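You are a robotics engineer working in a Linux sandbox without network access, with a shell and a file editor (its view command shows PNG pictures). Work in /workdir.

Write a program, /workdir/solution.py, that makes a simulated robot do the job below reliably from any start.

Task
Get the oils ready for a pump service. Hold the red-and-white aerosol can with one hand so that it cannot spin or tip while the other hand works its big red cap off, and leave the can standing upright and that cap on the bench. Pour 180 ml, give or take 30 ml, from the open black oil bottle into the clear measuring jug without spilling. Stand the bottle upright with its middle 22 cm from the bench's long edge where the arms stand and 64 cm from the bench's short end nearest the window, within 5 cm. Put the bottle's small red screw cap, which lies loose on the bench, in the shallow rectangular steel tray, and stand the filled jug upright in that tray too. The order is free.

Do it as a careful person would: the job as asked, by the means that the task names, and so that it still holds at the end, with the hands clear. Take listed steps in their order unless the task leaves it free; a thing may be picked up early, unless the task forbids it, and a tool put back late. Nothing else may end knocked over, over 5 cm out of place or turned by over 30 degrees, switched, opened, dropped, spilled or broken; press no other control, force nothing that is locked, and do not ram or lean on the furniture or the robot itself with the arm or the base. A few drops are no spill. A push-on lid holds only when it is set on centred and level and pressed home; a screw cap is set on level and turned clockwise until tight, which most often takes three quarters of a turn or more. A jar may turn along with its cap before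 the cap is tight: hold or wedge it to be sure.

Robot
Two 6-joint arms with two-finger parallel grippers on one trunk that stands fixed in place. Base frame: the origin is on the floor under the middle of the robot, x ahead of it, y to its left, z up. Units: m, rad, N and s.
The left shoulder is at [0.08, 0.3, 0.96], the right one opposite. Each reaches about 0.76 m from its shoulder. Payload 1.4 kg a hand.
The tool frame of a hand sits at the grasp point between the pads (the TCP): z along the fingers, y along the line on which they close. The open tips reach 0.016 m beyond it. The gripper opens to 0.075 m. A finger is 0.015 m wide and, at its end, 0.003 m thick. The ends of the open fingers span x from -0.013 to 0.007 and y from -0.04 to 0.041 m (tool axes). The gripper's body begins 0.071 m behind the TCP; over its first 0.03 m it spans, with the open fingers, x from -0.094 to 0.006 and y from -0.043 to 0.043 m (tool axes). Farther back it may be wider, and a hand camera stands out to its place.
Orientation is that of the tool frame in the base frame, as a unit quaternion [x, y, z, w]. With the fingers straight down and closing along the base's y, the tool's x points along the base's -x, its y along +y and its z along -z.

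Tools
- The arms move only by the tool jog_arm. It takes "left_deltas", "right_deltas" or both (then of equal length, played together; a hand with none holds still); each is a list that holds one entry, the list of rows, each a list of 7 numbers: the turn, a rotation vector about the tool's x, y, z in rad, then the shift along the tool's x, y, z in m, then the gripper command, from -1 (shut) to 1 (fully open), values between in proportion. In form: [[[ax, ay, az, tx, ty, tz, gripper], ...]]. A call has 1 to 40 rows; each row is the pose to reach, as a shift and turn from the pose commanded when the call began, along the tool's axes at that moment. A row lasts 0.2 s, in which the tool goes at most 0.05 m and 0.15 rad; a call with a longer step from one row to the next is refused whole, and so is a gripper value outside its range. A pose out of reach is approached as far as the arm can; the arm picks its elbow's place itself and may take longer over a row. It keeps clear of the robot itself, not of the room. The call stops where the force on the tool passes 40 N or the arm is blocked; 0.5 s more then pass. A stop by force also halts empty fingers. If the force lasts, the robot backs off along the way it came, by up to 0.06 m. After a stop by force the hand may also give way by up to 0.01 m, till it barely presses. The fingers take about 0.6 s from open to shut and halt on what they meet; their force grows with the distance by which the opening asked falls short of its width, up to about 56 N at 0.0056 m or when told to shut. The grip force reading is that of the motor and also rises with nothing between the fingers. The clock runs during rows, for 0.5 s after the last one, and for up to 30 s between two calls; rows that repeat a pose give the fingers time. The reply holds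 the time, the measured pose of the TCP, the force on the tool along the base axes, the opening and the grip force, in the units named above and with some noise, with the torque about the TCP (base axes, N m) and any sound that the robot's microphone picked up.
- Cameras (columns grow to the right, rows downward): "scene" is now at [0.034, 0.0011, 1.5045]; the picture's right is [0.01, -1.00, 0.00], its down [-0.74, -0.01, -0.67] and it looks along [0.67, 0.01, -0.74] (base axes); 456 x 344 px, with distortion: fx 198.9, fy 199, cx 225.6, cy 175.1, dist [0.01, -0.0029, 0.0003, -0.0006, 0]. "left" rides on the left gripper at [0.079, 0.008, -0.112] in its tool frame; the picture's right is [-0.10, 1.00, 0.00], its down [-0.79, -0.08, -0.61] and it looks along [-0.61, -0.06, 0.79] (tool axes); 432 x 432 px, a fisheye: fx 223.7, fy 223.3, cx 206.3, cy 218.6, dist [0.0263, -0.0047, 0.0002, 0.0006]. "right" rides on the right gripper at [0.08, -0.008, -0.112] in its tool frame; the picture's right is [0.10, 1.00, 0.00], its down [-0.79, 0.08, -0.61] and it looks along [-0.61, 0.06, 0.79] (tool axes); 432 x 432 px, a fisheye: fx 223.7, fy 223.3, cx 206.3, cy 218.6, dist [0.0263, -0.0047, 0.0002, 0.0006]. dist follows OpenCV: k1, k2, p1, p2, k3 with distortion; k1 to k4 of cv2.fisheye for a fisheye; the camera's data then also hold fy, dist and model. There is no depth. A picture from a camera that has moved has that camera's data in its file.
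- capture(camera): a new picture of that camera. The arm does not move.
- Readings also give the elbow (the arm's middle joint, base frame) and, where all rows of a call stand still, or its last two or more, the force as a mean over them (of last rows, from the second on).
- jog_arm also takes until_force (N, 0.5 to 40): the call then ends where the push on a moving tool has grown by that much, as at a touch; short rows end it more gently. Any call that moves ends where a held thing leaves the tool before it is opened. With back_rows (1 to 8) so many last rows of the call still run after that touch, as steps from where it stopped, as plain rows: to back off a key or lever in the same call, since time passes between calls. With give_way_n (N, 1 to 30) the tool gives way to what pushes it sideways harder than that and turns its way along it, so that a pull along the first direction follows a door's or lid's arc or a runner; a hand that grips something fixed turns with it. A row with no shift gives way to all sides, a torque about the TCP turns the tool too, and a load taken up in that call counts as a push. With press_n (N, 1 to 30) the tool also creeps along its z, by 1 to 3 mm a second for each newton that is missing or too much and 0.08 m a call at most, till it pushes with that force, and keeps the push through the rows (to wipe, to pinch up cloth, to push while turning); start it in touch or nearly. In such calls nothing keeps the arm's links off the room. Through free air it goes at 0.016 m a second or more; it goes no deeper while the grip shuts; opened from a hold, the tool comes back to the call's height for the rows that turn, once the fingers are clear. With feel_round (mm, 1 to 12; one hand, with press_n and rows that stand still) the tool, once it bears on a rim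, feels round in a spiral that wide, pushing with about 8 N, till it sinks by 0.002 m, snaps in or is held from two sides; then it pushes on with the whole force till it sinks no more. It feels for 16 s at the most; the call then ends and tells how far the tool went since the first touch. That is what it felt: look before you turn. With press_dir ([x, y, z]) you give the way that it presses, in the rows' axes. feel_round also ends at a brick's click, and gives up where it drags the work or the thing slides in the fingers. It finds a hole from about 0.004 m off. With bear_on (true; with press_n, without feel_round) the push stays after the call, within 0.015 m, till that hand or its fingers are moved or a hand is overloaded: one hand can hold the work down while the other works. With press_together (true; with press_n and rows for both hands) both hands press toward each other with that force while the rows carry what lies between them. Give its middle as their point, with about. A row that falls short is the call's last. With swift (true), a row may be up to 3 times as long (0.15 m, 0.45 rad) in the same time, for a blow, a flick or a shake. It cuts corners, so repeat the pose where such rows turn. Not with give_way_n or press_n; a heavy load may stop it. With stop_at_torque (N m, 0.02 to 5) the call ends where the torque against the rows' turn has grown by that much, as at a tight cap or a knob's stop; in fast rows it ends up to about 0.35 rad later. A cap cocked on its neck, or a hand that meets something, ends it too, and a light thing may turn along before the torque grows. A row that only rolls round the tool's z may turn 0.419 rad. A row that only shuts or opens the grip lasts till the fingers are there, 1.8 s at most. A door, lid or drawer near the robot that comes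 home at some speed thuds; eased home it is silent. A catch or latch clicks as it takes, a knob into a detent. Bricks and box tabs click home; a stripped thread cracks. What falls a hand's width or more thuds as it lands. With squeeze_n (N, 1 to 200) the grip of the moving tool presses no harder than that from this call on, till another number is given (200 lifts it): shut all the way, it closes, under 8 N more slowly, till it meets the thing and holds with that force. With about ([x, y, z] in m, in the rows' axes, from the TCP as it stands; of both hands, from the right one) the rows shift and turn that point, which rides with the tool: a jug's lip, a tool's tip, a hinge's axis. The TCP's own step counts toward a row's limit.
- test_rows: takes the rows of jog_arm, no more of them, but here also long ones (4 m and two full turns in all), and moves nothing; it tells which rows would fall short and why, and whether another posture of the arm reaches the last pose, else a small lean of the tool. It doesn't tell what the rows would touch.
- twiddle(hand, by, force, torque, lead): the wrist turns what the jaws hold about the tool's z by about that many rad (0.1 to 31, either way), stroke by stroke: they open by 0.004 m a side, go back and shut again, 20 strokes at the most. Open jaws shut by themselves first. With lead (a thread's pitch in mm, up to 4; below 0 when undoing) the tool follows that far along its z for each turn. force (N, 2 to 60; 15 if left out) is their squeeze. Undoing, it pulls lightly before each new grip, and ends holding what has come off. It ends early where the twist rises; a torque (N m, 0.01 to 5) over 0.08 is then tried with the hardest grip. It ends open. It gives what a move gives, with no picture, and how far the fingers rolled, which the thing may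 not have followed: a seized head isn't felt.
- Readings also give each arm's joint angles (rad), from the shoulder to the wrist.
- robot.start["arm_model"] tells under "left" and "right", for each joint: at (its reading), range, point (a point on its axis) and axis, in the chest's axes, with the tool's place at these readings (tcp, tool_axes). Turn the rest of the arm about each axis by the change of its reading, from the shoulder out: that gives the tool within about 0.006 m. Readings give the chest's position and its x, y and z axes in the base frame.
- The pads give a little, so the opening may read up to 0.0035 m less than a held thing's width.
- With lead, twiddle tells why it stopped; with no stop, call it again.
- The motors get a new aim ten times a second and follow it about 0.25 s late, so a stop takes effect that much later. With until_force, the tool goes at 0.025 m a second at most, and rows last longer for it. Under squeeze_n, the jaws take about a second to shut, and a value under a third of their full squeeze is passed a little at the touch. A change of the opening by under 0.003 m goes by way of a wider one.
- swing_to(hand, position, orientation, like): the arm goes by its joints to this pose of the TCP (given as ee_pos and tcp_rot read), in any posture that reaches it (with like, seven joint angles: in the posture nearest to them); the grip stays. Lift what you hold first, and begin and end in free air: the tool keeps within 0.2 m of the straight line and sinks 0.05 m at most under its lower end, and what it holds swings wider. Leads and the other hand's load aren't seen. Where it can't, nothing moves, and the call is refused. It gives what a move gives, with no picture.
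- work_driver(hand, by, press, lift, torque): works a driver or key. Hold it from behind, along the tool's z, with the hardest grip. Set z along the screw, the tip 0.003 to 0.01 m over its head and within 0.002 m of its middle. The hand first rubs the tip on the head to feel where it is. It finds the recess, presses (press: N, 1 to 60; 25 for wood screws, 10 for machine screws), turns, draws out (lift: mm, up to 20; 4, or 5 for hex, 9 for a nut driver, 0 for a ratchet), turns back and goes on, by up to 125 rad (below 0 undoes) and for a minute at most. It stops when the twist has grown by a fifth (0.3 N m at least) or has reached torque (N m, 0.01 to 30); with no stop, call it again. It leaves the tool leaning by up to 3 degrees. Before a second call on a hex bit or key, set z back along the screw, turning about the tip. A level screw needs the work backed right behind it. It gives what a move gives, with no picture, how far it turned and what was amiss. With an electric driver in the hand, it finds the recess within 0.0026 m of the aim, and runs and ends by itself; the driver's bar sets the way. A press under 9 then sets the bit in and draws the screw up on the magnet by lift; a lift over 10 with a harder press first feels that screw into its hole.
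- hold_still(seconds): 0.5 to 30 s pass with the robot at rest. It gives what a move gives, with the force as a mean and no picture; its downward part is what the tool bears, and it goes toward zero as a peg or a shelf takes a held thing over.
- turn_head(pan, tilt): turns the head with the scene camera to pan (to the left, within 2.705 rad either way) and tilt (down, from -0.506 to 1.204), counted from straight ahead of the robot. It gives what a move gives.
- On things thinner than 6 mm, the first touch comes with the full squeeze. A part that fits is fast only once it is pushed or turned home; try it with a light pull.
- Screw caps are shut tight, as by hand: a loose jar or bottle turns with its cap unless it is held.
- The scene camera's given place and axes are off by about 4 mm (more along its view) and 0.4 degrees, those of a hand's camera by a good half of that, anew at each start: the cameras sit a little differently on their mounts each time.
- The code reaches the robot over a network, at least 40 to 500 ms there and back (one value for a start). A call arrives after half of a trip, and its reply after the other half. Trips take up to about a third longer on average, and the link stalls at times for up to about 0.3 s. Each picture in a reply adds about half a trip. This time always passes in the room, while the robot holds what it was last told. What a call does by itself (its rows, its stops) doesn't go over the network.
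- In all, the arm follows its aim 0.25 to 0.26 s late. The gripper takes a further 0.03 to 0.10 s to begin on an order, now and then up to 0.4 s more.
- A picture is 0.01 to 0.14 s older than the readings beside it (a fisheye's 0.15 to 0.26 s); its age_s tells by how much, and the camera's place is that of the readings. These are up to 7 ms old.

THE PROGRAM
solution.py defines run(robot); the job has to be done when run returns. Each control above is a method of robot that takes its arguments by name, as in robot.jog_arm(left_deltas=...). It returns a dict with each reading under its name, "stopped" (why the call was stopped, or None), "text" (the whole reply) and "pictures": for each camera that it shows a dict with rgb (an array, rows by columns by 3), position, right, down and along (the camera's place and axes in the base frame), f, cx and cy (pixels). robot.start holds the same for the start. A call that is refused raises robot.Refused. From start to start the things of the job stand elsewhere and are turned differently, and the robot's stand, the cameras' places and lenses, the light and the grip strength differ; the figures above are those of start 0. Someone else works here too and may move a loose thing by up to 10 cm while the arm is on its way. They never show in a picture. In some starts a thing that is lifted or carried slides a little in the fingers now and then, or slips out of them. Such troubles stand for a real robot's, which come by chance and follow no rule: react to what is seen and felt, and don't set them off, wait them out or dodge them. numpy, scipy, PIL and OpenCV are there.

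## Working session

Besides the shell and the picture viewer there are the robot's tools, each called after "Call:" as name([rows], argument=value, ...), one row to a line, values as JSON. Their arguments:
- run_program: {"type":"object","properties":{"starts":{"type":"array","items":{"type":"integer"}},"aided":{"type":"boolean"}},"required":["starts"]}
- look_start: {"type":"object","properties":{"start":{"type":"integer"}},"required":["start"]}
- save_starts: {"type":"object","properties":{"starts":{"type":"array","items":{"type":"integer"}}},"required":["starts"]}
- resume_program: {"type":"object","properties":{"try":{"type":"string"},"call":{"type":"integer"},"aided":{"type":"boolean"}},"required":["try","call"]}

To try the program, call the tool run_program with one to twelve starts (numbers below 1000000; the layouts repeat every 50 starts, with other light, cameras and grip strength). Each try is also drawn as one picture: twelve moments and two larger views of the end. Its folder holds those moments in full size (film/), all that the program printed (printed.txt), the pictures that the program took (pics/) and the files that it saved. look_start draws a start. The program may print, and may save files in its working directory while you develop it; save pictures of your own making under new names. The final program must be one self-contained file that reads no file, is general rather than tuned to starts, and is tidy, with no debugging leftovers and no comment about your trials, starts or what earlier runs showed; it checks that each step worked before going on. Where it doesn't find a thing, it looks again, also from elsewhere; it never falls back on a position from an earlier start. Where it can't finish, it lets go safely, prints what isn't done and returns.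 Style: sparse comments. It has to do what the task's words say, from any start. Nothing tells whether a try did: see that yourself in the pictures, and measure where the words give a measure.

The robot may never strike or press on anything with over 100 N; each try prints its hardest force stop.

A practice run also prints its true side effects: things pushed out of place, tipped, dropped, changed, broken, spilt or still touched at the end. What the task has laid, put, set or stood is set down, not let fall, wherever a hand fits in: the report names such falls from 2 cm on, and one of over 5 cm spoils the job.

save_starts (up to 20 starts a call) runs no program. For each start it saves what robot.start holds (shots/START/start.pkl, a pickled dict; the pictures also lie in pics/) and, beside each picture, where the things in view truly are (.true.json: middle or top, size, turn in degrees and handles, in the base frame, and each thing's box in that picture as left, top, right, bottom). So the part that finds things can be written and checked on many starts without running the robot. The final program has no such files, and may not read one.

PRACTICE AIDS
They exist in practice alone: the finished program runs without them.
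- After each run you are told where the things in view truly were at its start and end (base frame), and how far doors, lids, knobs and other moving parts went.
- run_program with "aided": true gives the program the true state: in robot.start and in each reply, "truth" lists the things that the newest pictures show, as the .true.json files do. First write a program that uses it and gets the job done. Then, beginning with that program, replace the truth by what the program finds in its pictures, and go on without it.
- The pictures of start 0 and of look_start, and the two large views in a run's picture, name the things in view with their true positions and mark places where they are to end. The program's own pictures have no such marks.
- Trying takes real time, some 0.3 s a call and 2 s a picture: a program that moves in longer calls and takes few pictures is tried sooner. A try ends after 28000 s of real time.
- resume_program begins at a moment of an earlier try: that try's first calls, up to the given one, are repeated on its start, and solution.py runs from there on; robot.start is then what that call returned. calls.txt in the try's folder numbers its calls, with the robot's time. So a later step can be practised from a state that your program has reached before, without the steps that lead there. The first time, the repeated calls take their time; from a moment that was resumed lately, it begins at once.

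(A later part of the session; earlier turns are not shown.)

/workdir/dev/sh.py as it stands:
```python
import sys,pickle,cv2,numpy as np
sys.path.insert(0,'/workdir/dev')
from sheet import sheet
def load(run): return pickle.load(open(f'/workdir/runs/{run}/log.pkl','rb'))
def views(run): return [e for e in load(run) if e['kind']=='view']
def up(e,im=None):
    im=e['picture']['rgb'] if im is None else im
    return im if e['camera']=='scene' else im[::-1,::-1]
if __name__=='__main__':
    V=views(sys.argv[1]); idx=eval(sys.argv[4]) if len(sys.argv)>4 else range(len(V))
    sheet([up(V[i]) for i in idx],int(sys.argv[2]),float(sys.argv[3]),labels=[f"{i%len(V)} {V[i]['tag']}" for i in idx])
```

```bash
cd /workdir && cat dev/src/h_arm.py dev/src/i_look.py
```

```text
# ---------------------------------------------------------------- arm control

class Arm:
    """Drives one soft arm to true poses, allowing for its joint offsets, friction and load."""
    STICK = np.array([0.003, 0.01, 0.006, 0.006, 0.005, 0.004])
    DROOP = 0.13

    def __init__(self, job, side):
        self.job, self.side = job, side
        self.opening, self.clearance, self.load = OPEN, OPEN, 0.
        self.held, self.hold, self.lost, self.slid, self.way = None, np.eye(4), False, 0., None
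        self.resync()

    def resync(self):
        """Takes the hand to hang from its command by its load alone."""
        q, self.aim = ik(self.side, self.read), self.pose
        self.command = fk(self.side, q - self.load * sag(self.side, q, self.centre(self.aim)))
        self.trim, self.drag = np.zeros(6), np.zeros(6)

    @property
    def read(self):
        return pose(self.job.now[self.side + '_ee_pos'], Rotation.from_quat(self.job.now[self.side + '_tcp_rot']).as_matrix())

    @property
    def q(self):
        raw, mirror = self.job.now[self.side + '_joint angles'], -1 if self.side == 'left' else 1
        return np.array([mirror * raw[0], raw[1], raw[3], raw[4], mirror * (raw[5] - np.pi / 2), mirror * raw[6]])

    @property
    def pose(self):
        return self.job.calibration.correct(self.side, self.q, self.read)

    @property
    def width(self):
        return self.job.now[self.side + '_grip_width']

    @property
    def gripping(self):
        return self.held is not None and not self.lost and self.width > 0.0012

    def centre(self, tools):
        return apply(tools @ self.hold, 0.07 * UP[None])[..., 0, :]

    def hand(self):
        if self.held is None:
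            return hand_balls(self.opening)
        points = apply(self.hold, skin(self.held.kind))
        return np.vstack([hand_balls(self.width), np.c_[points, np.zeros(len(points))]])

    def balls(self):
        return arm_balls(self.side, ik(self.side, self.pose), self.hand())

    def heed(self, reply, commands):
        self.job.now, self.command, stop = reply, commands[-1], reply['stopped']
        note_move(self, commands)  #D
        if not stop and 'out of reach' in reply['text']:
            note('SHORT', reply['text'][reply['text'].index('out of reach'):][:200], ik(self.side, self.pose))  #D
            OUT_OF_REACH[self.side].append(ik(self.side, self.pose))
            stop = 'its aim is out of reach'
        if stop:
            self.resync()
            other = self.job.other(self)
            self.lost |= 'left the tool' in stop and (other.held is None or other.gripping)
            raise Trouble(f'the {self.side} arm was stopped: {stop}')

    def jog(self, commands):
        commands = np.concatenate([line(a, b, 0.048, 0.145) for a, b in zip([self.command, *commands], commands)])
        for part in np.array_split(commands, 1 + (len(commands) - 1) // 40):
            local = np.linalg.inv(self.command) @ part
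            rows = np.c_[rotvec(local[:, :3, :3]), local[:, :3, 3], np.full(len(part), 2 * self.opening / OPEN - 1)]
            self.heed(self.job.robot.jog_arm(**{self.side + '_deltas': [rows.tolist()]}), part)

    def swing(self, command):
        try:
            reply = self.job.robot.swing_to(hand=self.side, position=command[:3, 3].tolist(), like=list(self.job.now[self.side + '_joint angles']),
                                            orientation=Rotation.from_matrix(command[:3, :3]).as_quat().tolist())
        except self.job.robot.Refused:
            note('SWING REFUSED', traceback.format_exc()[-200:])  #D
            return self.jog([command])
        self.heed(reply, command[None])

    def anchor(self):
        """Sets the command anew, since rows count from one that the robot itself may have shifted."""
        self.swing(self.command)

    def play(self, path, load=None):
        """Follows true poses, one a row, while the load that is allowed for goes over to the given one."""
        side, q = self.side, ik(self.side, path)
        loads = np.linspace(self.load, self.load if load is None else load, len(path) + 1)[1:]
        readings = q - self.job.calibration.offsets(side)
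        motors = readings - loads[:, None] * sag(side, q, self.centre(path)) + self.trim
        for motor, step in zip(motors, np.diff(q, axis=0, prepend=ik(side, self.aim)[None])):
            self.drag = np.clip(self.drag + step, -np.maximum(self.STICK, -self.drag), np.maximum(self.STICK, self.drag))
            motor += self.drag
        commands = fk(side, np.clip(motors, LOW, HIGH))
        self.aim, self.load = path[-1], loads[-1]
        # jog_arm takes a loaded hand that droops far from its command for blocked.
        if self.load and np.linalg.norm(offset(fk(side, readings[-1]), commands[-1])[3:]) > self.DROOP:
            for command in commands[::-2][::-1]:
                self.swing(command)
        else:
            self.jog(commands)

    def follow(self, legs):
        """Eases along each leg in turn."""
        path, last = [], self.aim
        for leg in legs:
            first, final = line(last, leg[0], 0.012, 0.04), line(leg[-2] if len(leg) > 1 else last, leg[-1], 0.008, 0.03)
            path += [final] if len(leg) == 1 else [first, leg[1:-1], final]
            last = leg[-1]
        self.play(np.concatenate(path))

    def slide(self, goal, step=0.008, load=None):
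        self.play(line(self.aim, goal, step, 0.04), load)

    def wait(self, rows=2, load=None):
        self.play(np.array([self.aim] * rows), load)

    def settle(self, tolerance=0.0015, tries=3):
        """Trims away what the hand is off its aim, and tells whether it got there."""
        for _ in range(tries):
            error = offset(self.pose, self.aim)
            if np.linalg.norm(error[:3]) < tolerance and np.linalg.norm(error[3:]) < 10 * tolerance:
                break
            self.trim = np.clip(self.trim + ik(self.side, self.aim) - ik(self.side, self.pose), -0.06, 0.06)
            self.wait()
        return np.linalg.norm(offset(self.pose, self.aim)[:3]) < 0.01

    def jaws(self, opening):
        if opening != self.opening:
            self.opening = opening
            self.wait(4)



# ---------------------------------------------------------------- keeping track of the bench

# How well a thing must fit a picture where it is expected, and anywhere else.
LEAST = {'can': 0.22, 'open can': 0.19, 'big cap': 0.22, 'small cap': 0.24, 'bottle': 0.21, 'jug': 0.23, 'tray': 0.25}
PLAIN = {'can': 0.3, 'open can': 0.29, 'big cap': 0.32, 'small cap': 0.42, 'bottle': 0.32, 'jug': 0.33, 'tray': 0.5}
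SLIDE = 0.022
GLANCES = (0, 0.4, -0.4, 0.8, -0.8)


class Lookout:
    """Knows where the things are, and moves the arms about to keep it so."""

    def __init__(self, robot):
        self.robot, self.now = robot, robot.start
        self.calibration = Calibration()
        self.arms = {side: Arm(self, side) for side in SIDES}
        self.things, self.clutter = {}, []
        self.votes, self.alarms, self.misses = np.zeros(len(JUG_TURNS)), set(), Counter()

    def other(self, arm):
        return self.arms[SIDES[arm.side == 'left']]

    def holder(self, name):
        return next((arm for arm in self.arms.values() if arm.held is not None and arm.held is self.things.get(name)), None)

    def standing(self, without=None):
        return [thing for name, thing in self.things.items() if thing is not without and not self.holder(name)]

    def space(self, arm, without=None):
        return Space(self.standing(without) + self.clutter, self.other(arm).balls())

    def in_tray(self, thing, margin=0.):
        tray = self.things.get('tray')
        return tray not in (None, thing) and (np.abs((thing.at - tray.at) @ turn(2, tray.yaw))[:2] < np.array([TRAY_X, TRAY_Y]) - margin).all()

    def travel(self, arm, goal):
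        arm.follow(self.space(arm).route(arm.side, arm.aim, goal, arm.hand(), arm.held is not None))
        error = offset(arm.pose, arm.aim)
        if np.linalg.norm(error[:3]) > 0.018 or np.linalg.norm(error[3:]) > 0.06:
            note('DRIFT', error)  #D
            arm.anchor()

    def park(self, arm):
        rest = fk(arm.side, [1.1 if arm.side == 'left' else -1.1, -0.3, 1.7, 0.9, 0, 0])
        if (arm.held is None or arm.held.kind == 'big cap') and np.abs(offset(arm.aim, rest)).max() > 0.05:
            arm.trim = np.zeros(6)
            self.travel(arm, rest)

    def vantages(self, arm, point, azimuths, ranges, elevations, steeper=0.2):
        """Hand poses whose camera sees a point a little below the fingertips, and how good each is."""
        azimuth, distance, elevation = grid(azimuths, ranges, elevations).T
        eyes = point - distance[:, None] * aimed(azimuth, elevation)[..., 2]
        R = aimed(azimuth, elevation + steeper)
        poses = pose(eyes - R @ CAMERA_ON_HAND, R)
        score = self.space(arm).rate(arm.side, poses[:, None], arm.hand(), 0.05)
        sight = eyes[:, None] + (point - eyes)[:, None] * np.linspace(0, 0.9, 12)[:, None]
        others = Space([thing for thing in self.standing() if apart(thing.at, point) > 0.02 and thing.kind != 'tray'])
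        return poses, np.where(score > 0.01, score - 0.5 * np.maximum(0.05 - others.gap(sight, 0), 0), -1)

    def overlook(self, arm, point, azimuth, elevation=0.75, distance=0.27):
        azimuths = azimuth + np.linspace(-1.2, 1.2, 13)
        ranges, elevations = [0.27, 0.32, 0.38], [0.5, 0.65, 0.8, 0.95]
        poses, score = self.vantages(arm, point, azimuths, ranges, elevations)
        score -= np.abs(grid(azimuths, ranges, elevations) - [azimuth, distance, elevation]) @ [0.015, 0.05, 0.02]
        if score.max() < -0.5:
            raise Cramped('no place to look from')
        note('overlook', *grid(azimuths, ranges, elevations)[score.argmax()])  #D
        self.travel(arm, poses[score.argmax()])
        arm.wait(1)

    def snap(self, arm=None, subject=None):
        """A picture from a hand's camera, or from the head's, with what the robot itself covers of it."""
        camera = arm.side if arm else 'scene'
        reply = self.robot.capture(camera=camera)
        view = View(reply['pictures'][camera])
        if arm:
            view.T = self.calibration.hand_camera(camera, arm.q, view.read)
            view.free = view.without([apply(view.T @ np.linalg.inv(view.read) @ arm.read, part) for part in hand_solids(arm.width)])
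        else:
            view.T = self.calibration.scene_camera(view.read)
        for each in self.arms.values():
            if each is not arm:
                view.covers += arm_solids(each.side, ik(each.side, each.pose), each.width)
            if each.held not in (None, subject):
                view.covers.append(apply(each.pose @ each.hold, skin(each.held.kind)))
        note_view(self, camera, reply, view)  #D
        return view

    def solids(self, without=None):
        return [apply(thing.frame, skin(thing.kind)) for thing in self.standing(without) if thing.kind not in ('jug', 'tray')]

    def sight(self, view, thing):
        far = np.linalg.norm(thing.middle - view.eye) + 0.03
        return Sight(view, [cover for cover in view.covers + self.solids(thing) if np.linalg.norm(cover.mean(0) - view.eye) < far])

    def bench_map(self):
        """The bench's top as the head's camera saw it at the start, and where it was in view."""
        self.scene.T = self.calibration.scene_camera(self.scene.read)
        known = (PLANE[..., 0] > self.edge + 0.01) & (PLANE[..., 0] < self.edge + 0.9) & (PLANE[..., 1] > self.end + 0.02) & self.scene.inside(PLANE)
        return sample(log_grey(self.scene.rgb), self.scene.project(PLANE), cv2.INTER_CUBIC), known

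    def register(self, arm, view):
        """Aligns a hand's picture with the bench's map and learns the arm's errors from it."""
        bench, known = self.bench_map()
        free, view.free = view.free, view.without(view.covers + self.solids())
        found = self.calibration.count(arm.side) > 1 and align(view, view.T, bench, known, self.scene.eye)
        found = found or align(view, align_roughly(view, bench, known), bench, known, self.scene.eye)
        view.free = free
        if not found:
            note('register failed')  #D
            return False
        note('register', offset(view.T, found[0]) * [1, 1, 1, .0573, .0573, .0573])  #D
        before = self.calibration.offsets(arm.side).copy()
        self.calibration.add(arm.side, arm.q, view.read, found[0], found[1], found[2] @ np.kron(np.eye(2), self.scene.T[:3, :3]))
        arm.aim = fk(arm.side, ik(arm.side, arm.aim) + self.calibration.offsets(arm.side) - before)
        view.T = self.calibration.hand_camera(arm.side, arm.q, view.read)
        LOG[-1]['T'] = view.T  #D
        return True

    def vacant(self, thing, places):
        """The places on the bench where no other thing stands."""
        others = Space([other for other in self.standing(thing) if other.kind != 'tray'])
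        room = 0.015 if thing.kind == 'tray' else 0.6 * BLOCKS[thing.kind][0, 2:5].max()
        return places[(others.gap(places[:, None], room) > 0) & (places[:, 0] > self.edge)]

    def candidates(self, view, thing):
        """Where in the arms' reach the head's camera sees something like this thing."""
        pitch = PITCH[thing.kind]
        places = grid(np.arange(self.edge + 0.02, self.edge + 0.37, pitch), np.arange(-0.55, 0.55, pitch), [BENCH_Z])
        finds = Sight(view, view.covers + self.solids(thing)).search(thing, self.vacant(thing, places), 4)
        note('candidates', thing.kind, *[told(find) for find in finds])  #D
        return [find.thing for find in finds if find.quality > LEAST[thing.kind]]

    def track(self, sight, thing, lift=0.):
        """The thing's best fit: near its place, or else as far off as someone may have moved it."""
        def around(radius):
            steps = grid(*[np.arange(-radius, radius + 1e-6, PITCH[thing.kind])] * 2, [0])
            return thing.at + steps[np.linalg.norm(steps, axis=1) <= radius]

        find = sight.search(thing, around(0.02), 2)[0] if thing.kind == 'jug' else sight.refine(thing, 0.006, lift)
        if find.quality < LEAST[thing.kind] + 0.15:
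            far = sight.search(thing, self.vacant(thing, around(0.135)))[0]
            note('   far', told(far))  #D
            if far.share > 0.5 and far.quality > find.quality + 0.04:
                return far
        return find

    def lean_votes(self, strength):
        self.votes = strength * np.exp(-(wrap(JUG_TURNS - self.things['jug'].yaw) / 0.15) ** 2)

    def vote(self, sight, at):
        """Adds a view's say on which way the jug is turned, and tells whether that is settled."""
        jug, self.votes = self.things['jug'], self.votes + sight.jug_turn(at)
        jug.yaw = JUG_TURNS[self.votes.argmax()]
        return self.votes.max() - self.votes[np.abs(wrap(JUG_TURNS - jug.yaw)) > 0.4].max() > 0.3

    def update(self, view, thing, trust, lift=0.):
        """Takes a thing's place from a view, as far as that is trusted. Tells whether it is 'there', 'moved', 'missing' or 'hidden'."""
        sight = self.sight(view, thing)
        if not lift:
            thing.at[2] = BENCH_Z + TRAY_FLOOR * self.in_tray(thing)
        if sight.match(sight.cues(thing), thing.frame[None], 0.002)[1, 0] < (0.3 if trust == 1 else 0.55):
            return 'hidden'
        find = self.track(sight, thing, lift)
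        note('  ', thing.kind, told(find), 'shift', find.thing.at - thing.at, 'trust', trust)  #D
        shift, twist = find.thing.at - thing.at, wrap(find.thing.yaw - thing.yaw, np.pi)
        moved_off = np.linalg.norm(shift) > 0.025 or abs(twist) > 0.4
        least = (PLAIN if moved_off else LEAST)[thing.kind]
        if find.quality < least:
            return 'missing' if trust == 1 or find.quality < 0.6 * least or moved_off and thing.kind == 'jug' else 'hidden'
        share = 1 if moved_off or trust == 1 else trust * min((find.quality - least) / 0.25, 1)
        thing.at, thing.yaw = thing.at + share * shift, thing.yaw + share * twist
        if moved_off and thing.kind == 'jug':
            self.lean_votes(0.1)
        if moved_off or trust:
            settled = trust > 0 and (thing.kind != 'jug' or self.vote(sight, find.thing.at))
            thing.sure = settled and (trust == 1 or not moved_off)
        return 'moved' if moved_off else 'there'

    def review(self, arm, focus=None, head=True):
        """Looks over the bench with a hand's camera and the head's; tells whether all is as it was thought to be."""
        view = self.snap(arm)
        trust = 0.5 * (arm.held is None and self.register(arm, view))
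        states = {thing: self.update(view, thing, 1 if thing is focus else trust) if thing is focus or np.linalg.norm(thing.middle - view.eye) < 0.45 else 'hidden'
                  for thing in self.standing()}
        if states.get(focus) == 'hidden':
            states[focus] = 'missing'
        if head and 'hidden' in states.values():
            view = self.snap()
            states.update({thing: self.update(view, thing, 0) for thing, state in states.items() if state == 'hidden'})
        missing = {thing for thing, state in states.items() if state == 'missing' and (thing is focus or thing not in self.alarms)}
        self.alarms |= missing
        for thing in missing:
            thing.sure = False
        note('review', *[f'{t.kind}:{s}' for t, s in states.items() if s in ('moved', 'missing')])  #D
        return not missing and 'moved' not in states.values()

    def confirm(self, arm, thing):
        """A close look that refines a thing's place as this hand sees it."""
        state = self.update(self.snap(arm), thing, 1, 0.004)
        thing.sure &= state == 'there'
        return state == 'there'

    def reseat(self, arm, cameras, play):
        """Finds how a held thing sits in the fingers, where it has some play and may have slid or swung; tells whether it was seen."""
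        thing, frame, pinch = arm.held, arm.pose @ arm.hold, np.linalg.inv(arm.hold)[:3, 3]
        cues, sigma, slides = cues_of(thing), np.array([play, play, 0.008, 0.001, 0.001]), np.linspace(0, 0.08, 5)
        if thing.kind == 'jug' and thing.oil:
            cues, sigma, slides = cues + [replace(JUG_MARKS, weight=0.25)], np.array([0.001, 0.001, 0.005, 0.06, 0.06]), [0, 0.01, 0.02]
        elif thing.kind in ('jug', 'small cap'):
            self.snap(arm)  #D
            return False
        sights = [self.sight(self.snap(camera, thing), replace(thing, at=frame[:3, 3])) for camera in cameras]

        def seats(x):
            R = rot(np.c_[x[:, 3:], np.zeros(len(x))])
            return pose(x[:, :3] + pinch - R @ pinch, R)

        def match(x, sharp):
            return sum(sight.match(cues, frame @ seats(x), sharp) for sight in sights)

        def merit(x, sharp):
            slid = arm.slid - x[:, 2]
            beyond = np.abs(slid - np.clip(slid, -0.01, slides[-1] + 0.01))
            return match(x, sharp)[0] - 0.005 * np.minimum(np.square(x / sigma), [9, 9, 5, 9, 9]).sum(1) - 20 * beyond

        starts = [0.] + [arm.slid - slide for slide in slides if abs(arm.slid - slide) > 0.005]
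        fits = np.array([climb(merit, [0, 0, start, 0, 0], sigma, 0.007) for start in starts])
        best = fits[[merit(fits, 0.001).argmax()]]
        note('spot', thing.kind, best[0], *[told2(sight, cues, frame @ seats(best)) for sight in sights], merit(fits, 0.001))  #D
        if Find(thing, *match(best, 0.001)[:, 0]).quality < 0.88 * LEAST[thing.kind]:
            return False
        arm.hold, arm.slid = arm.hold @ seats(best)[0], arm.slid - best[0, 2]
        return True

    def check_hold(self, arm, cameras, play):
        seen = self.reseat(arm, cameras, play)
        if arm.slid > SLIDE:
            raise Trouble(f'the {arm.held.kind} has slid in the fingers')
        return seen

    def locate(self, thing):
        """Looks for a thing at its last place from several sides, then wherever the head's camera sees its like."""
        free = [arm for arm in self.arms.values() if arm.held is None]

        def seen():
            arm = min(free, key=lambda arm: apart(BASE[arm.side], thing.at))
            if len(free) == 2:
                self.park(self.other(arm))
            for azimuth in np.array([0, -1.3, 0.9, -0.6]) * np.sign(BASE[arm.side][1]):
                try:
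                    self.overlook(arm, thing.middle, azimuth, 0.85)
                except Cramped:
                    continue
                before = self.votes
                self.review(arm, thing, head=False)
                if thing.sure or (azimuth and self.votes is before):
                    break
            return thing.sure

        if not free or seen():
            return thing.sure
        last = thing.at, thing.yaw
        for arm in free:
            self.park(arm)
        for guess in self.candidates(self.snap(), thing):
            thing.at, thing.yaw = guess.at, guess.yaw
            if apart(guess.at, last[0]) > 0.03 and seen():
                return True
        thing.at, thing.yaw = last
        return False

    def clear_doubts(self):
        for thing in self.standing():
            needed = thing.kind in ('jug', 'tray')
            if not thing.sure and self.misses[thing] < 2 + 3 * needed:
                self.misses[thing] += not self.locate(thing)
                thing.sure or note('NOT FOUND', thing.kind)  #D
            if needed and not thing.sure:
                raise Trouble(f'the {thing.kind} was not found')

    def measure_bench(self):
        views = self.scene, self.aside
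        for view in views:
            view.T = self.calibration.scene_camera(view.read)
        self.edge = bench_edge(self.scene)
        self.end = np.mean([bench_end(view, self.edge) for view in views])
        self.goal = np.array([self.edge + 0.22, self.end + 0.64, BENCH_Z])
        note('edges', np.array([self.edge - TRUTH.get('edge', 0), self.end - TRUTH.get('end', 0)]))  #D

    def look_about(self):
        """Finds the bench's edges and, roughly, the things, with the head's camera."""
        self.now = self.robot.turn_head(pan=-0.5, tilt=0.95)
        self.now = self.robot.hold_still(seconds=0.5)
        self.aside = self.snap()
        self.now = self.robot.turn_head(pan=0, tilt=1.0)
        self.now = self.robot.hold_still(seconds=0.5)
        views = [self.snap() for _ in range(3)]
        scene = self.scene = views[-1]
        scene.rgb = np.mean([view.rgb for view in views], 0)
        self.measure_bench()
        self.things = {}
        for kind in ('can', 'bottle', 'small cap', 'tray', 'jug'):
            guesses = self.candidates(scene, Thing(kind, self.goal))
            if not guesses:
                raise Trouble(f'the {kind} was not found')
            self.things[kind] = guesses[0]
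        scene.free = scene.without(scene.covers + self.solids())

    def calibrate(self, arm):
        sign = np.sign(BASE[arm.side][1])
        for y, azimuth in ((0.3, 0), (0.06, -1.3), (0.08, -0.3), (0.3, 0.7), (0.2, -0.8), (0.4, -0.3), (0.15, 0.3)):
            self.overlook(arm, np.array([self.edge + 0.17, sign * y, BENCH_Z + 0.06]), sign * azimuth, 0.85, 0.33)
            self.review(arm, head=False)
            if self.calibration.count(arm.side) >= 4:
                break
        self.park(arm)
        if self.calibration.count(arm.side) < 2:
            raise Trouble(f"the {arm.side} hand's pictures do not match the bench")

    def survey(self):
        self.look_about()
        self.clutter = [Thing('clutter', np.array([self.edge, 0, BENCH_Z]))]
        for arm in self.arms.values():
            self.calibrate(arm)
        self.measure_bench()
        self.clear_doubts()
        far = np.max([thing.at for thing in self.things.values()], 0)
        self.clutter = [Thing('clutter', np.array([far[0] + 0.17, 0, BENCH_Z])), Thing('clutter', np.array([0, far[1] + 0.2, BENCH_Z]), np.pi / 2)]
```

```bash
cd /workdir && ls runs | tail -20; cat dev/sum.sh dev/lg.sh; cat dev/slips.py; cat dev/src/z_debug.py
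```

```text
022_start36
022_start4
023_start21
024_start0
025_start0
026_start36
027_start36
028_start36
029_start21
029_start34
029_start4
029_start63
030_start16
030_start23
030_start27
030_start59
030_start74
030_start81
030_start88
030_start9
#!/bin/bash
# events of a batch
cd /workdir; for r in runs/$1_*; do echo "# $r"; grep -E "^(TROUBLE|STOP|SHORT|DRIFT|DEEPER|NOT|CRASH|SWING|review .|register failed|HEARD [^p])" $r/log.txt | cut -c1-${2:-130} | uniq -c; done
#!/bin/bash
# key lines of a run's log
grep -v '   ~' /workdir/runs/$1/log.txt | grep -E "${2:-^==|TROUBLE|STOP|HEARD|CRASH|NOT FOUND|^closed|^place|^review .|^spot|^meet|register failed|^cpu|^edges|Error}" | cut -c1-${3:-170}
# true height of a held thing in the tool frame, over time
exec(open('/workdir/dev/lib.py').read())
import pickle
HALF = {'can': .081, 'big cap': .023, 'small cap': .011, 'bottle': .1115, 'jug': .0725}
for f in sorted(glob.glob('/workdir/runs/0*/log.pkl')):
    run=f.split('/')[-2]
    if run<sys.argv[1]: continue
    L=pickle.load(open(f,'rb')); last={}; out=[]; t0={}
    for e in L:
        if e['kind']=='move':
            if e['held'] is None: last.pop(e['side'],None); t0.pop(e['side'],None)
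            else: t0.setdefault(e['side'],e['clock'])
            continue
        for s,a in e['arms'].items():
            k=a['held'] and a['held'].replace('open ','')
            if not k or k not in e['seen']: continue
            T=fk(s,a['q']); t=e['seen'][k]; up=(T@a['hold'])[:3,2]
            h=(T[:3,3]-t[:3])@up+HALF[k]
            if s not in last: last[s]=(np.linalg.inv(a['hold'])[2,3],0,0)
            foot=t[2]-HALF[k]-BENCH_Z
            if abs(h-last[s][0])>.011 and t[4]<40: out.append('%s t+%.0f..%.0f grip %.0f->%.0f foot %.0f->%.0f'%(k,last[s][2],e['clock']-t0.get(s,0),1e3*last[s][0],1e3*h,1e3*last[s][1],1e3*foot))
            last[s]=(h,foot,e['clock']-t0.get(s,0))
    print(run,'; '.join(out))


import pickle, traceback, time
LOG, TRUTH, JOB = [], {}, []
HALF = {'can': .081, 'open can': .081, 'big cap': .023, 'small cap': .011, 'bottle': .1115, 'jug': .0725, 'tray': .011}


def show(a):
    if isinstance(a, (tuple, list)): return '(' + ' '.join(map(show, a)) + ')'
    if isinstance(a, np.ndarray): return '[' + ' '.join('%.1f' % (1000 * v) for v in a.ravel()) + ']'
    return '%.4g' % a if isinstance(a, float) else str(a)


def note(*a):
    open('log.txt', 'a').write(' '.join(map(show, a)) + '\n')


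def told(find):
    kind = find.thing.kind; t = TRUTH.get(kind.replace('open ', '')); s = '%.2f/%.2f' % (find.quality, find.share)
    if t is None: return s + show(find.thing.at)
    per = {'jug': 2 * np.pi, 'bottle': np.pi, 'tray': np.pi}.get(kind)
    return s + '<%.0f %.0f %.0f%s>' % (*(1e3 * (find.thing.at + HALF[kind] * UP - t[:3])), ' %.0fd' % np.degrees(wrap(find.thing.yaw - t[3], per)) if per else '')


def told2(sight, cues, frames):
    return '%.2f/%.2f' % tuple(sight.match(cues, frames, 0.001)[:, 0])


def note_move(arm, part):
    now, s = arm.job.now, arm.side
    e = offset(arm.pose, arm.aim) * [1, 1, 1, .0573, .0573, .0573]
    who = [f.name for f in traceback.extract_stack()[-8:-4]]
    LOG.append(dict(kind='move', side=s, commands=ik(s, part), q=ik(s, arm.read), load=arm.load, held=arm.held and arm.held.kind, hold=arm.hold, clock=now['clock'], who=who, opening=arm.opening, force=now[s + '_force'], torque=now[s + '_wrist_torque']))
    note('   ~', s[0] + 'S' * (traceback.extract_stack()[-3].name == 'swing'), who[-2] + '.' + who[-1], now['clock'], arm.pose[:3, 3], 'e', e, 'F', now[s + '_force'], 'w', arm.width, now['stopped'] or '', now.get('heard') or '')
    if now['stopped']: note('STOP', now['stopped'], now['text'][:300])
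    if now.get('heard'): note('HEARD', now['heard'])


def note_view(job, camera, reply, view):
    seen = {}; tag = '.'.join(f.name for f in traceback.extract_stack()[-4:-2])
    for t in reply.get('truth', []):
        if t['name'].startswith('front'): TRUTH['edge'], TRUTH['end'] = t['top'][0] - .125, t['top'][1] - .73
        if 'centre' not in t or 'size' not in t: continue
        k = {'motor oil bottle': 'bottle', 'measuring jug': 'jug', 'penetrating oil can': 'can', 'steel parts tray': 'tray'}.get(t['name'])
        if t['name'] == 'lid': k = 'big cap' if t['size'][0] > .05 else 'small cap'
        if k is None: continue
        yaw = np.radians(t['yaw'])
        seen[k] = TRUTH[k] = np.r_[np.array(t['centre']) - (k == 'jug') * .012 * heading(yaw), yaw, t.get('tilt', 0)]
    LOG.append(dict(kind='view', camera=camera, tag=tag, picture=reply['pictures'][camera], T=view.T, truth=dict(TRUTH), seen=seen, clock=job.now['clock'], now={k: v for k, v in job.now.items() if k not in ('pictures', 'text', 'truth')},
                    x=job.calibration.x.copy(), things={k: (t.kind, t.at.copy(), t.yaw, t.oil) for k, t in job.things.items()},
                    arms={s: dict(q=ik(s, a.pose), held=a.held and a.held.kind, hold=a.hold, width=a.width) for s, a in job.arms.items()}))
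    held = [(a.held.kind, seen[k][:3] - apply(a.pose @ a.hold, HALF[k] * UP[None])[0], 'tilt', seen[k][4]) for a in job.arms.values() for k in seen if a.held is not None and a.held is job.things.get(k)]
    note('view', sum(e['kind'] == 'view' for e in LOG) - 1, camera, tag, *held)


plain_run = run


def run(robot):
    try:
        plain_run(robot)
    except Exception:
        note('CRASH', traceback.format_exc()); print('CRASH')
    note('cpu', time.process_time())
    pickle.dump(LOG, open('log.pkl', 'wb'))
```

```bash
cd /workdir && export OMP_NUM_THREADS=1 OPENBLAS_NUM_THREADS=1; cat dev/lib.py; cat dev/fake.py; python dev/slips.py 014
```

```text
import sys,glob,time,os; sys.path.insert(0,'/workdir/dev')
from sh import *
for f in sorted(glob.glob('/workdir/dev/src/[a-i]_*.py')): exec(compile(open(f).read(),f,'exec'))
np.set_printoptions(precision=1,suppress=True,linewidth=200)
def note(*a): pass
def mk(e,T=None):
    v=View(e['picture']); v.T=e['T'] if T is None else T; solids=[]; v.covers=[]
    for s,a in e['arms'].items():
        if s==e['camera']:
            tool=pose(e['now'][s+'_ee_pos'],Rotation.from_quat(e['now'][s+'_tcp_rot']).as_matrix())
            solids+=[apply(v.T@np.linalg.inv(v.read)@tool,part) for part in hand_solids(a['width'])]
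        else: v.covers+=arm_solids(s,a['q'],a['width'])
    v.free=v.without(solids)
    return v
def rq(now,side):
    raw,m=now[side+'_joint angles'],-1 if side=='left' else 1
    return np.array([m*raw[0],raw[1],raw[3],raw[4],m*(raw[5]-np.pi/2),m*raw[6]])

def sight(v,at,others=()):
    d=np.linalg.norm(at+.05*UP-v.eye)
    return Sight(v,[c for c in v.covers+[apply(t.frame,skin(t.kind)) for t in others] if np.linalg.norm(c.mean(0)-v.eye)<d])
def survey(V):
    v=mk(V[3]); v.rgb=np.mean([V[i]['picture']['rgb'] for i in (1,2,3)],0).astype('f4'); return v
RUNS=sorted(p.split('/')[-1] for p in glob.glob('/workdir/runs/01[02]_*'))
def err(f,t):
    per={'jug':2*np.pi,'bottle':np.pi,'tray':np.pi}.get(f.thing.kind)
    return '%.2f/%.2f [%4.0f%4.0f%s]'%(f.quality,f.share,*(1e3*(f.thing.at[:2]-t[:2])),'%4.0f°'%np.degrees(wrap(f.thing.yaw-t[3],per)) if per else '')
def crop(v,p,half,size=400,marks=(),gain=1):
    z=(p-v.eye)/np.linalg.norm(p-v.eye); x=np.cross(z,UP); x/=np.linalg.norm(x); y=np.cross(z,x)
    g=np.linspace(-half,half,size); im=np.clip(gain*sample(v.rgb,v.project(p+g[None,:,None]*x+g[:,None,None]*y),cv2.INTER_CUBIC),0,255).astype('u1')
    for cues,T,col in marks:
        e=np.linalg.inv(T)@np.r_[v.eye,1]
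        for c in cues:
            k=np.ones(len(c.points),bool) if c.faces is None else np.not_equal(*((f*(e[:3]-c.points)).sum(1)>0 for f in c.faces))
            r=apply(T,c.points[k])-v.eye; r=r/(r@z)[:,None]*np.linalg.norm(p-v.eye)
            for a,b in zip(r@x,r@y): cv2.circle(im,(int(round((a+half)/2/half*(size-1))),int(round((b+half)/2/half*(size-1)))),1,col,-1)
    return im
import sys,os,pickle,time; sys.path.insert(0,'/workdir/dev')
from lay import things
D='/tmp/fake'+(sys.argv[2] if len(sys.argv)>2 else ''); os.makedirs(D,exist_ok=True); os.chdir(D)
exec(open('/workdir/solution.py').read())
class Fake:
    def __init__(s,n):
        s.start=pickle.load(open(f'/workdir/shots/{n}/start.pkl','rb')); s.now=dict(s.start); s.T=things(n); s.first=True
        s.cmd={k:pose(s.now[k+'_ee_pos'],Rotation.from_quat(s.now[k+'_tcp_rot']).as_matrix()) for k in SIDES}
    def jog_arm(s,**kw):
        for k in SIDES:
            if k+'_deltas' in kw:
                rows=np.array(kw[k+'_deltas'][0]); T=s.cmd[k]=s.cmd[k]@pose(rows[-1,3:6],rot(rows[-1,:3])); q=ik(k,T); m=-1 if k=='left' else 1
                s.now=dict(s.now,clock=s.now['clock']+.2*len(rows)+.5,stopped=None,text='')
                s.now[k+'_ee_pos']=T[:3,3]; s.now[k+'_tcp_rot']=Rotation.from_matrix(T[:3,:3]).as_quat(); s.now[k+'_joint angles']=[m*q[0],q[1],0,q[2],q[3],m*q[4]+np.pi/2,m*q[5]]
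                s.now[k+'_grip_width']=max((rows[-1,6]+1)/2*.075,W[k])
        return s.now
    def swing_to(s,hand,position,orientation,like):
        L=np.linalg.inv(s.cmd[hand])@pose(position,Rotation.from_quat(orientation).as_matrix())
        return s.jog_arm(**{hand+'_deltas':[[[*rotvec(L[:3,:3]),*L[:3,3],2*s.now[hand+'_grip_width']/.075-1]]]})
    class Refused(Exception): pass
    def turn_head(s,**k): return s.now
    def hold_still(s,**k): return s.now
    def capture(s,camera):
        r=dict(pictures=s.start['pictures'],truth=s.T if s.first else []); s.first=False; return r
W={'left':0,'right':0}
for k in WEIGHT: WEIGHT[k]=0
ML_WEIGHT=0; Arm.STICK=Arm.STICK*0.2
def about(s):
    s.scene=s.snap(); s.edge,s.end=TRUTH['edge'],TRUTH['end']; s.goal=np.array([s.edge+.22,s.end+.64,BENCH_Z])
    s.things={k:Thing(k,np.r_[t[:2],BENCH_Z],t[3]*(k in('bottle','jug','tray')),0,True) for k,t in TRUTH.items() if k in('can','bottle','jug','tray','small cap')}
Job.look_about=about
MOVE=[]
def review(s,arm,focus=None,head=True):
    if MOVE and focus is s.things['jug'] and s.holder('bottle'):
        rng=np.random.default_rng(MOVE.pop()); jug=focus
        for _ in range(200):
            t=replace(jug,at=jug.at+rng.uniform(.06,.1)*heading(np.array(rng.uniform(0,6.3))))
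            if Space(s.standing(jug)).gap(apply(t.frame,skin('jug'))[None],0)[0]>.008 and t.at[0]>s.edge+.07 and not s.in_tray(t): jug.at=t.at; return False
    if focus: focus.sure=True
    return True
Job.review=review; Job.confirm=lambda *a:True
Calibration.count=lambda s,side:4
Job.bench_map=lambda s:(np.zeros(PLANE.shape[:2],'f4'),0)
Job.track=lambda s,sight,t,lift=0:Find(t,.5,1)
def spot(s,a,c,play):
    if c[0] and c[0] is not a: W[c[0].side]=.065
    return True
Job.reseat=spot
def sc(s,h,p): W[p.side]=.065; return h.pose@h.hold
Job.sight_cap=sc; Job.update=lambda *a:'there'
c0=Job.lift
DIPS=[]
def close(s,a,n,g,k): DIPS.extend([-np.arcsin(g.poses[k,2,2])]*(n.kind=='jug')); W[a.side]=g.width; return c0(s,a,n,g,k)
Job.lift=close; Job.measure_bench=lambda s:0; Sight.refine=lambda s,t,*a:Find(t,.5,1)
l0=Job.let_go
def let_go(s,a): W[a.side]=0; l0(s,a)
Job.let_go=let_go
def oil_band(v,at,most): return 0,min(most-.009+.003,.0245)
_print=print
for n in eval(sys.argv[1]):
    open('log.txt','w'); TRUTH.clear(); LOG.clear(); DIPS.clear(); t=time.time(); r=Fake(n%50); MOVE[:]=[n]*(n>=50); W.update(left=0,right=0); out=[]
    print=lambda *a:out.append(a[0])
    plain_run(r)
    L=[l.split() for l in open('log.txt')]
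    num=lambda l:[1000*float(x) for x in l[1:4] if x.replace('.','').replace('-','').isdigit()][0]
    if len(sys.argv)>3 and not out[:-1] and not any(l[0]=='TROUBLE' and 'yet' not in l for l in L): _print(n,'ok%s'%('+y'*any('yet' in l for l in L)+'+r'*(sum(l[:3]==['closed','small','cap'] for l in L)-1)+'+j'*(sum(l[:2]==['closed','jug'] for l in L)-1)+''.join('(%.2f)'%d for d in DIPS if d<.7)),end='; ',flush=True); continue
    _print('\n',n,'%.0fs'%(time.time()-t),'%.0f'%r.now['clock'],' '.join('!'+'_'.join(l[1:7]) if l[0]=='TROUBLE' else f"{l[0][0]}{l[1][:3]}:{num(l):.0f}" for l in L if l[0] in('grip','place','meet','TROUBLE') or l[:2]==['pour','plan']),*out[:-1],flush=True)
014_start0 
014_start1 can t+0..1 grip 103->119 foot 0->11
015_start1 
015_start36 can t+2..25 grip 101->168 foot 27->24
015_start52 big cap t+0..242 grip 28->43 foot 0->263; bottle t+63..82 grip 88->103 foot 80->152
016_start36 
016_start55 can t+0..2 grip 103->133 foot 0->1
017_start21 
017_start36 jug t+0..2 grip 128->145 foot 0->11
017_start4 
022_start21 bottle t+35..72 grip 92->106 foot 121->157
022_start36 
022_start4 
029_start21 can t+0..4 grip 100->137 foot 0->0
029_start34 
029_start4 
029_start63 bottle t+62..78 grip 106->119 foot 83->159
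030_start16 
030_start23 bottle t+77..98 grip 86->100 foot 93->162
030_start27 
030_start59 
030_start74 bottle t+0..2 grip 112->124 foot 0->27
030_start81 
030_start88 
030_start9 
```

```bash
cd /workdir && cat dev/src/d_plan.py dev/src/b_kin.py
```

```text
# ---------------------------------------------------------------- planning

OUT_OF_REACH = {side: [] for side in SIDES}


def body_gap(points):
    """The distance to the plate that the arms stand on, to their feet and to the head's mast."""
    x, y, z = np.moveaxis(points, -1, 0)
    plate = np.hypot(np.maximum(x - 0.17, 0), np.maximum(z - 0.88, 0)) + np.minimum(np.maximum(x - 0.17, z - 0.88), 0)
    feet = np.sqrt((x - 0.06) ** 2 + (np.abs(y) - 0.3) ** 2 + np.maximum(z - 0.97, 0) ** 2) - 0.07
    return np.min([plate, feet, np.hypot(x + 0.05, y) - 0.06], 0)


class Space:
    """What an arm has to keep clear of."""

    def __init__(self, things, other_arm=None):
        self.things, self.other_arm = things, other_arm

    def gap(self, centres, radii):
        gaps = [(thing.gap(centres) - radii).min(-1) for thing in self.things] + [np.ones(centres.shape[:-2])]
        if self.other_arm is not None:
            points, sizes = self.other_arm
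            for group in (sizes == 0, sizes > 0):
                distance, nearest = cKDTree(points[group]).query(centres, distance_upper_bound=0.15)
                gaps.append((distance - np.r_[sizes[group], 0][nearest] - radii).min(-1) - 0.008)
        return np.min(gaps, 0)

    def clearance(self, side, q, centres, radii):
        gaps = [self.gap(centres, radii), (body_gap(centres) - radii)[..., 3:].min(-1)]
        return np.min(gaps + [0.3 * (np.abs(q - posture).max(-1) - 0.1) for posture in OUT_OF_REACH[side]], 0)

    def rate(self, side, paths, hand, enough=0.04):
        """For each path of tool poses: its clearance, with a little added for joints far from their ends."""
        q = ik(side, paths)
        free = slack(q).min(-1)
        score = np.full(len(paths), -1.)
        for part in np.array_split(np.flatnonzero(free > 0.04), 1 + q.size // 3000):
            if len(part):
                gap = self.clearance(side, q[part], *arm_balls(side, q[part], hand)).min(-1)
                score[part] = np.minimum(gap, enough) + 0.04 * (np.minimum(free[part], 0.3) - 0.3)
        return score

    def route(self, side, start, goal, hand, level, margin=0.035):
        """Tool poses from start to goal, straight if level is set, else by the joints."""
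        def leg(a, b):
            if level:
                return line(a, b)
            qa, qb = ik(side, a), ik(side, b)
            n = int(max(np.abs(qb - qa).sum() / 0.13, np.abs(qb - qa)[:3].max() / 0.06)) + 1
            return fk(side, qa + np.outer(np.arange(1, n + 1) / n, qb - qa))

        def room(poses):
            q = ik(side, poses)
            centres, radii = arm_balls(side, q, hand)
            gap = np.minimum(self.clearance(side, q, centres, radii), (centres[..., 2] - radii).min(-1) - BENCH_Z)
            return np.where(slack(q) > -0.03, gap, -1)

        def detours():
            yield []
            for z in np.arange(0.84, 1.26, 0.04):
                yield [moved(T, (z - T[2, 3]) * UP) for T in (start, goal) if T[2, 3] < z - 0.01]
            rng, whole = np.random.default_rng(0), offset(start, goal)
            for spread in np.linspace(0.3, 1.3, 150):
                yield [moved(nudged(start, whole * (t + spread * rng.uniform(-0.3, 0.3))), spread * rng.uniform([-0.15, -0.15, 0], [0.12, 0.15, 0.3])) for t in (0, 1)]

        ends = np.array([start, goal])
        at_ends, best = room(ends), (-1, None)
        for vias in detours():
            if vias and (room(np.array(vias)) < 0).any():
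                continue
            stops = [start, *vias, goal]
            legs = [leg(a, b) for a, b in zip(stops, stops[1:])]
            path = np.concatenate(legs)
            away = np.linalg.norm(path[:, None, :3, 3] - ends[:, :3, 3], axis=-1)
            short = (room(path) - np.minimum((at_ends - 0.003 + 0.2 * away).min(-1), margin)).min()
            if short > best[0]:
                best = short, legs
            if short >= 0:
                break
        if best[0] < -0.4 * margin:
            raise Cramped('no free way for the arm')
        return best[1]


# ---------------------------------------------------------------- the arms

UPPER, FORE, KINK, WRIST = 0.264, 0.2522, 0.240, 0.0736
TCP_FROM_WRIST = np.array([0.044, 0., 0.167])
BASE = {'left': np.array([0.06, 0.3, 0.96]), 'right': np.array([0.06, -0.3, 0.96])}
LOW = np.array([-2.58, -1.53, 0.245, -1.535, -1.535, -2.059])
HIGH = np.array([2.58, 2.05, 3.05, 1.535, 1.535, 2.059])
STIFFNESS = np.array([80, 80, 80, 20, 10, 10])
OPEN = 0.075
CAMERA_ON_HAND = np.array([0.08, 0., -0.112])


def chain(side, q):
    """The joints' places and axes, and the tool's pose."""
    A = turn(2, q[..., 0])
    upper, fore, B = (A @ turn(1, a) for a in (q[..., 1], q[..., 1] + q[..., 2] - KINK, q[..., 1:4].sum(-1)))
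    shoulder = BASE[side] + 0.02 * A[..., 0]
    elbow = shoulder + UPPER * upper[..., 2]
    pitch = elbow + FORE * fore[..., 2]
    wrist = pitch + WRIST * B[..., 2]
    R = B @ turn(0, q[..., 4]) @ turn(2, q[..., 5])
    places = np.stack([BASE[side] + 0 * wrist, shoulder, elbow, pitch, wrist, wrist], -2)
    axes = np.stack([A[..., 2], A[..., 1], A[..., 1], A[..., 1], B[..., 0], R[..., 2]], -2)
    return places, axes, pose(wrist + R @ TCP_FROM_WRIST, R)


def fk(side, q):
    return chain(side, np.asarray(q, float))[2]


def ik(side, T):
    """Joint angles for tool poses; out of reach, the elbow comes out beyond its range."""
    R = T[..., :3, :3]
    wrist = T[..., :3, 3] - R @ TCP_FROM_WRIST - BASE[side]
    swing = bearing(wrist)
    M = turn(2, -swing) @ R
    yaw = -np.arcsin(np.clip(M[..., 1, 2], -1, 1))
    pitch = wrap(np.arctan2(M[..., 0, 2], M[..., 2, 2]) - 2) + 2
    N = turn(0, -yaw) @ turn(1, -pitch) @ M
    r = np.hypot(wrist[..., 0], wrist[..., 1]) - 0.02 - WRIST * np.sin(pitch)
    h = wrist[..., 2] - WRIST * np.cos(pitch)
    c = np.clip((r * r + h * h - UPPER ** 2 - FORE ** 2) / (2 * UPPER * FORE), -1, 1)
    bend = np.arccos(c)
    shoulder = np.arctan2(r, h) - np.arctan2(FORE * np.sin(bend), UPPER + FORE * c)
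    return np.stack([swing, shoulder, bend + KINK, pitch - shoulder - bend - KINK, yaw, bearing(N[..., 0])], -1)


def slack(q):
    """How far the nearest joint is from the end of its useful range."""
    return np.minimum(q - LOW - [0, 0, 0.33, 0, 0, 0], HIGH - q).min(-1)


def sag(side, q, point):
    """How far the joints yield to each newton that hangs at a point."""
    places, axes, _ = chain(side, q)
    return -np.cross(axes, point[..., None, :] - places)[..., 2] / STIFFNESS


def finger(width, sign):
    rows = ((0.014, -0.008, 0.003), (0., -0.019, 0.007), (-0.02, -0.037, 0.012), (-0.04, -0.055, 0.018), (-0.055, -0.093, 0.024), (-0.071, -0.094, 0.024))
    return np.array([(x, sign * (width / 2 + y), z) for z, top, thick in rows
                     for x in np.linspace(0.007, top, 2 + int(-top / 0.022)) for y in (0, thick)])


def palm(width):
    half = max(0.043, width / 2 + 0.024)
    return grid(np.linspace(-0.094, 0.008, 5), np.linspace(-half, half, 5), [-0.071, -0.105])


def hand_balls(width):
    """Spheres (x, y, z, radius) in the tool frame that outline a hand and its camera."""
    points = np.vstack([finger(width, 1), finger(width, -1), palm(width)])
    balls = [(-0.044, 0, -0.13, 0.031), (-0.044, 0, -0.17, 0.033), (0.08, 0, -0.123, 0.021), (0.035, 0, -0.125, 0.02), (0, 0, -0.125, 0.02)]
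    return np.vstack([np.c_[points, np.zeros(len(points))], balls])


def arm_balls(side, q, hand):
    """Centres and radii of spheres that outline the arm, with the given ones on its tool."""
    places, axes, T = chain(side, q)
    shoulder, elbow, pitch, wrist = (places[..., i, :] for i in (1, 2, 3, 4))
    knee = pitch - 0.245 * (turn(2, q[..., 0]) @ turn(1, q[..., 1] + q[..., 2]))[..., 2]
    back = -axes[..., 4, :]
    links = [shoulder + (elbow - shoulder) * t for t in (0.4, 0.7, 1)] + [knee + (pitch - knee) * t for t in (0.05, 0.3, 0.5, 0.68, 0.85, 1)]
    links += [wrist + 0.06 * back, pitch + 0.045 * back]
    return np.concatenate([np.stack(links, -2), apply(T, hand[:, :3])], -2), np.r_[[0.055] * 5, [0.042] * 6, hand[:, 3]]


def hand_solids(width):
    """Convex parts of a hand, in the tool frame, as its own camera sees them."""
    body = grid([-0.15, -0.01], [-0.035, 0.035], [-0.1, -0.2])
    return [finger(width, 1), finger(width, -1), palm(width), body]


def arm_solids(side, q, width):
    centres, radii = arm_balls(side, q, hand_balls(width)[-5:])
    corners = grid(*[[-1, 0, 1]] * 3)[np.arange(27) != 13]
    corners = 1.15 * corners / np.linalg.norm(corners, axis=1, keepdims=True)
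    return list(centres[:, None] + radii[:, None, None] * corners) + [apply(fk(side, q), part) for part in hand_solids(width)[:3]]
```

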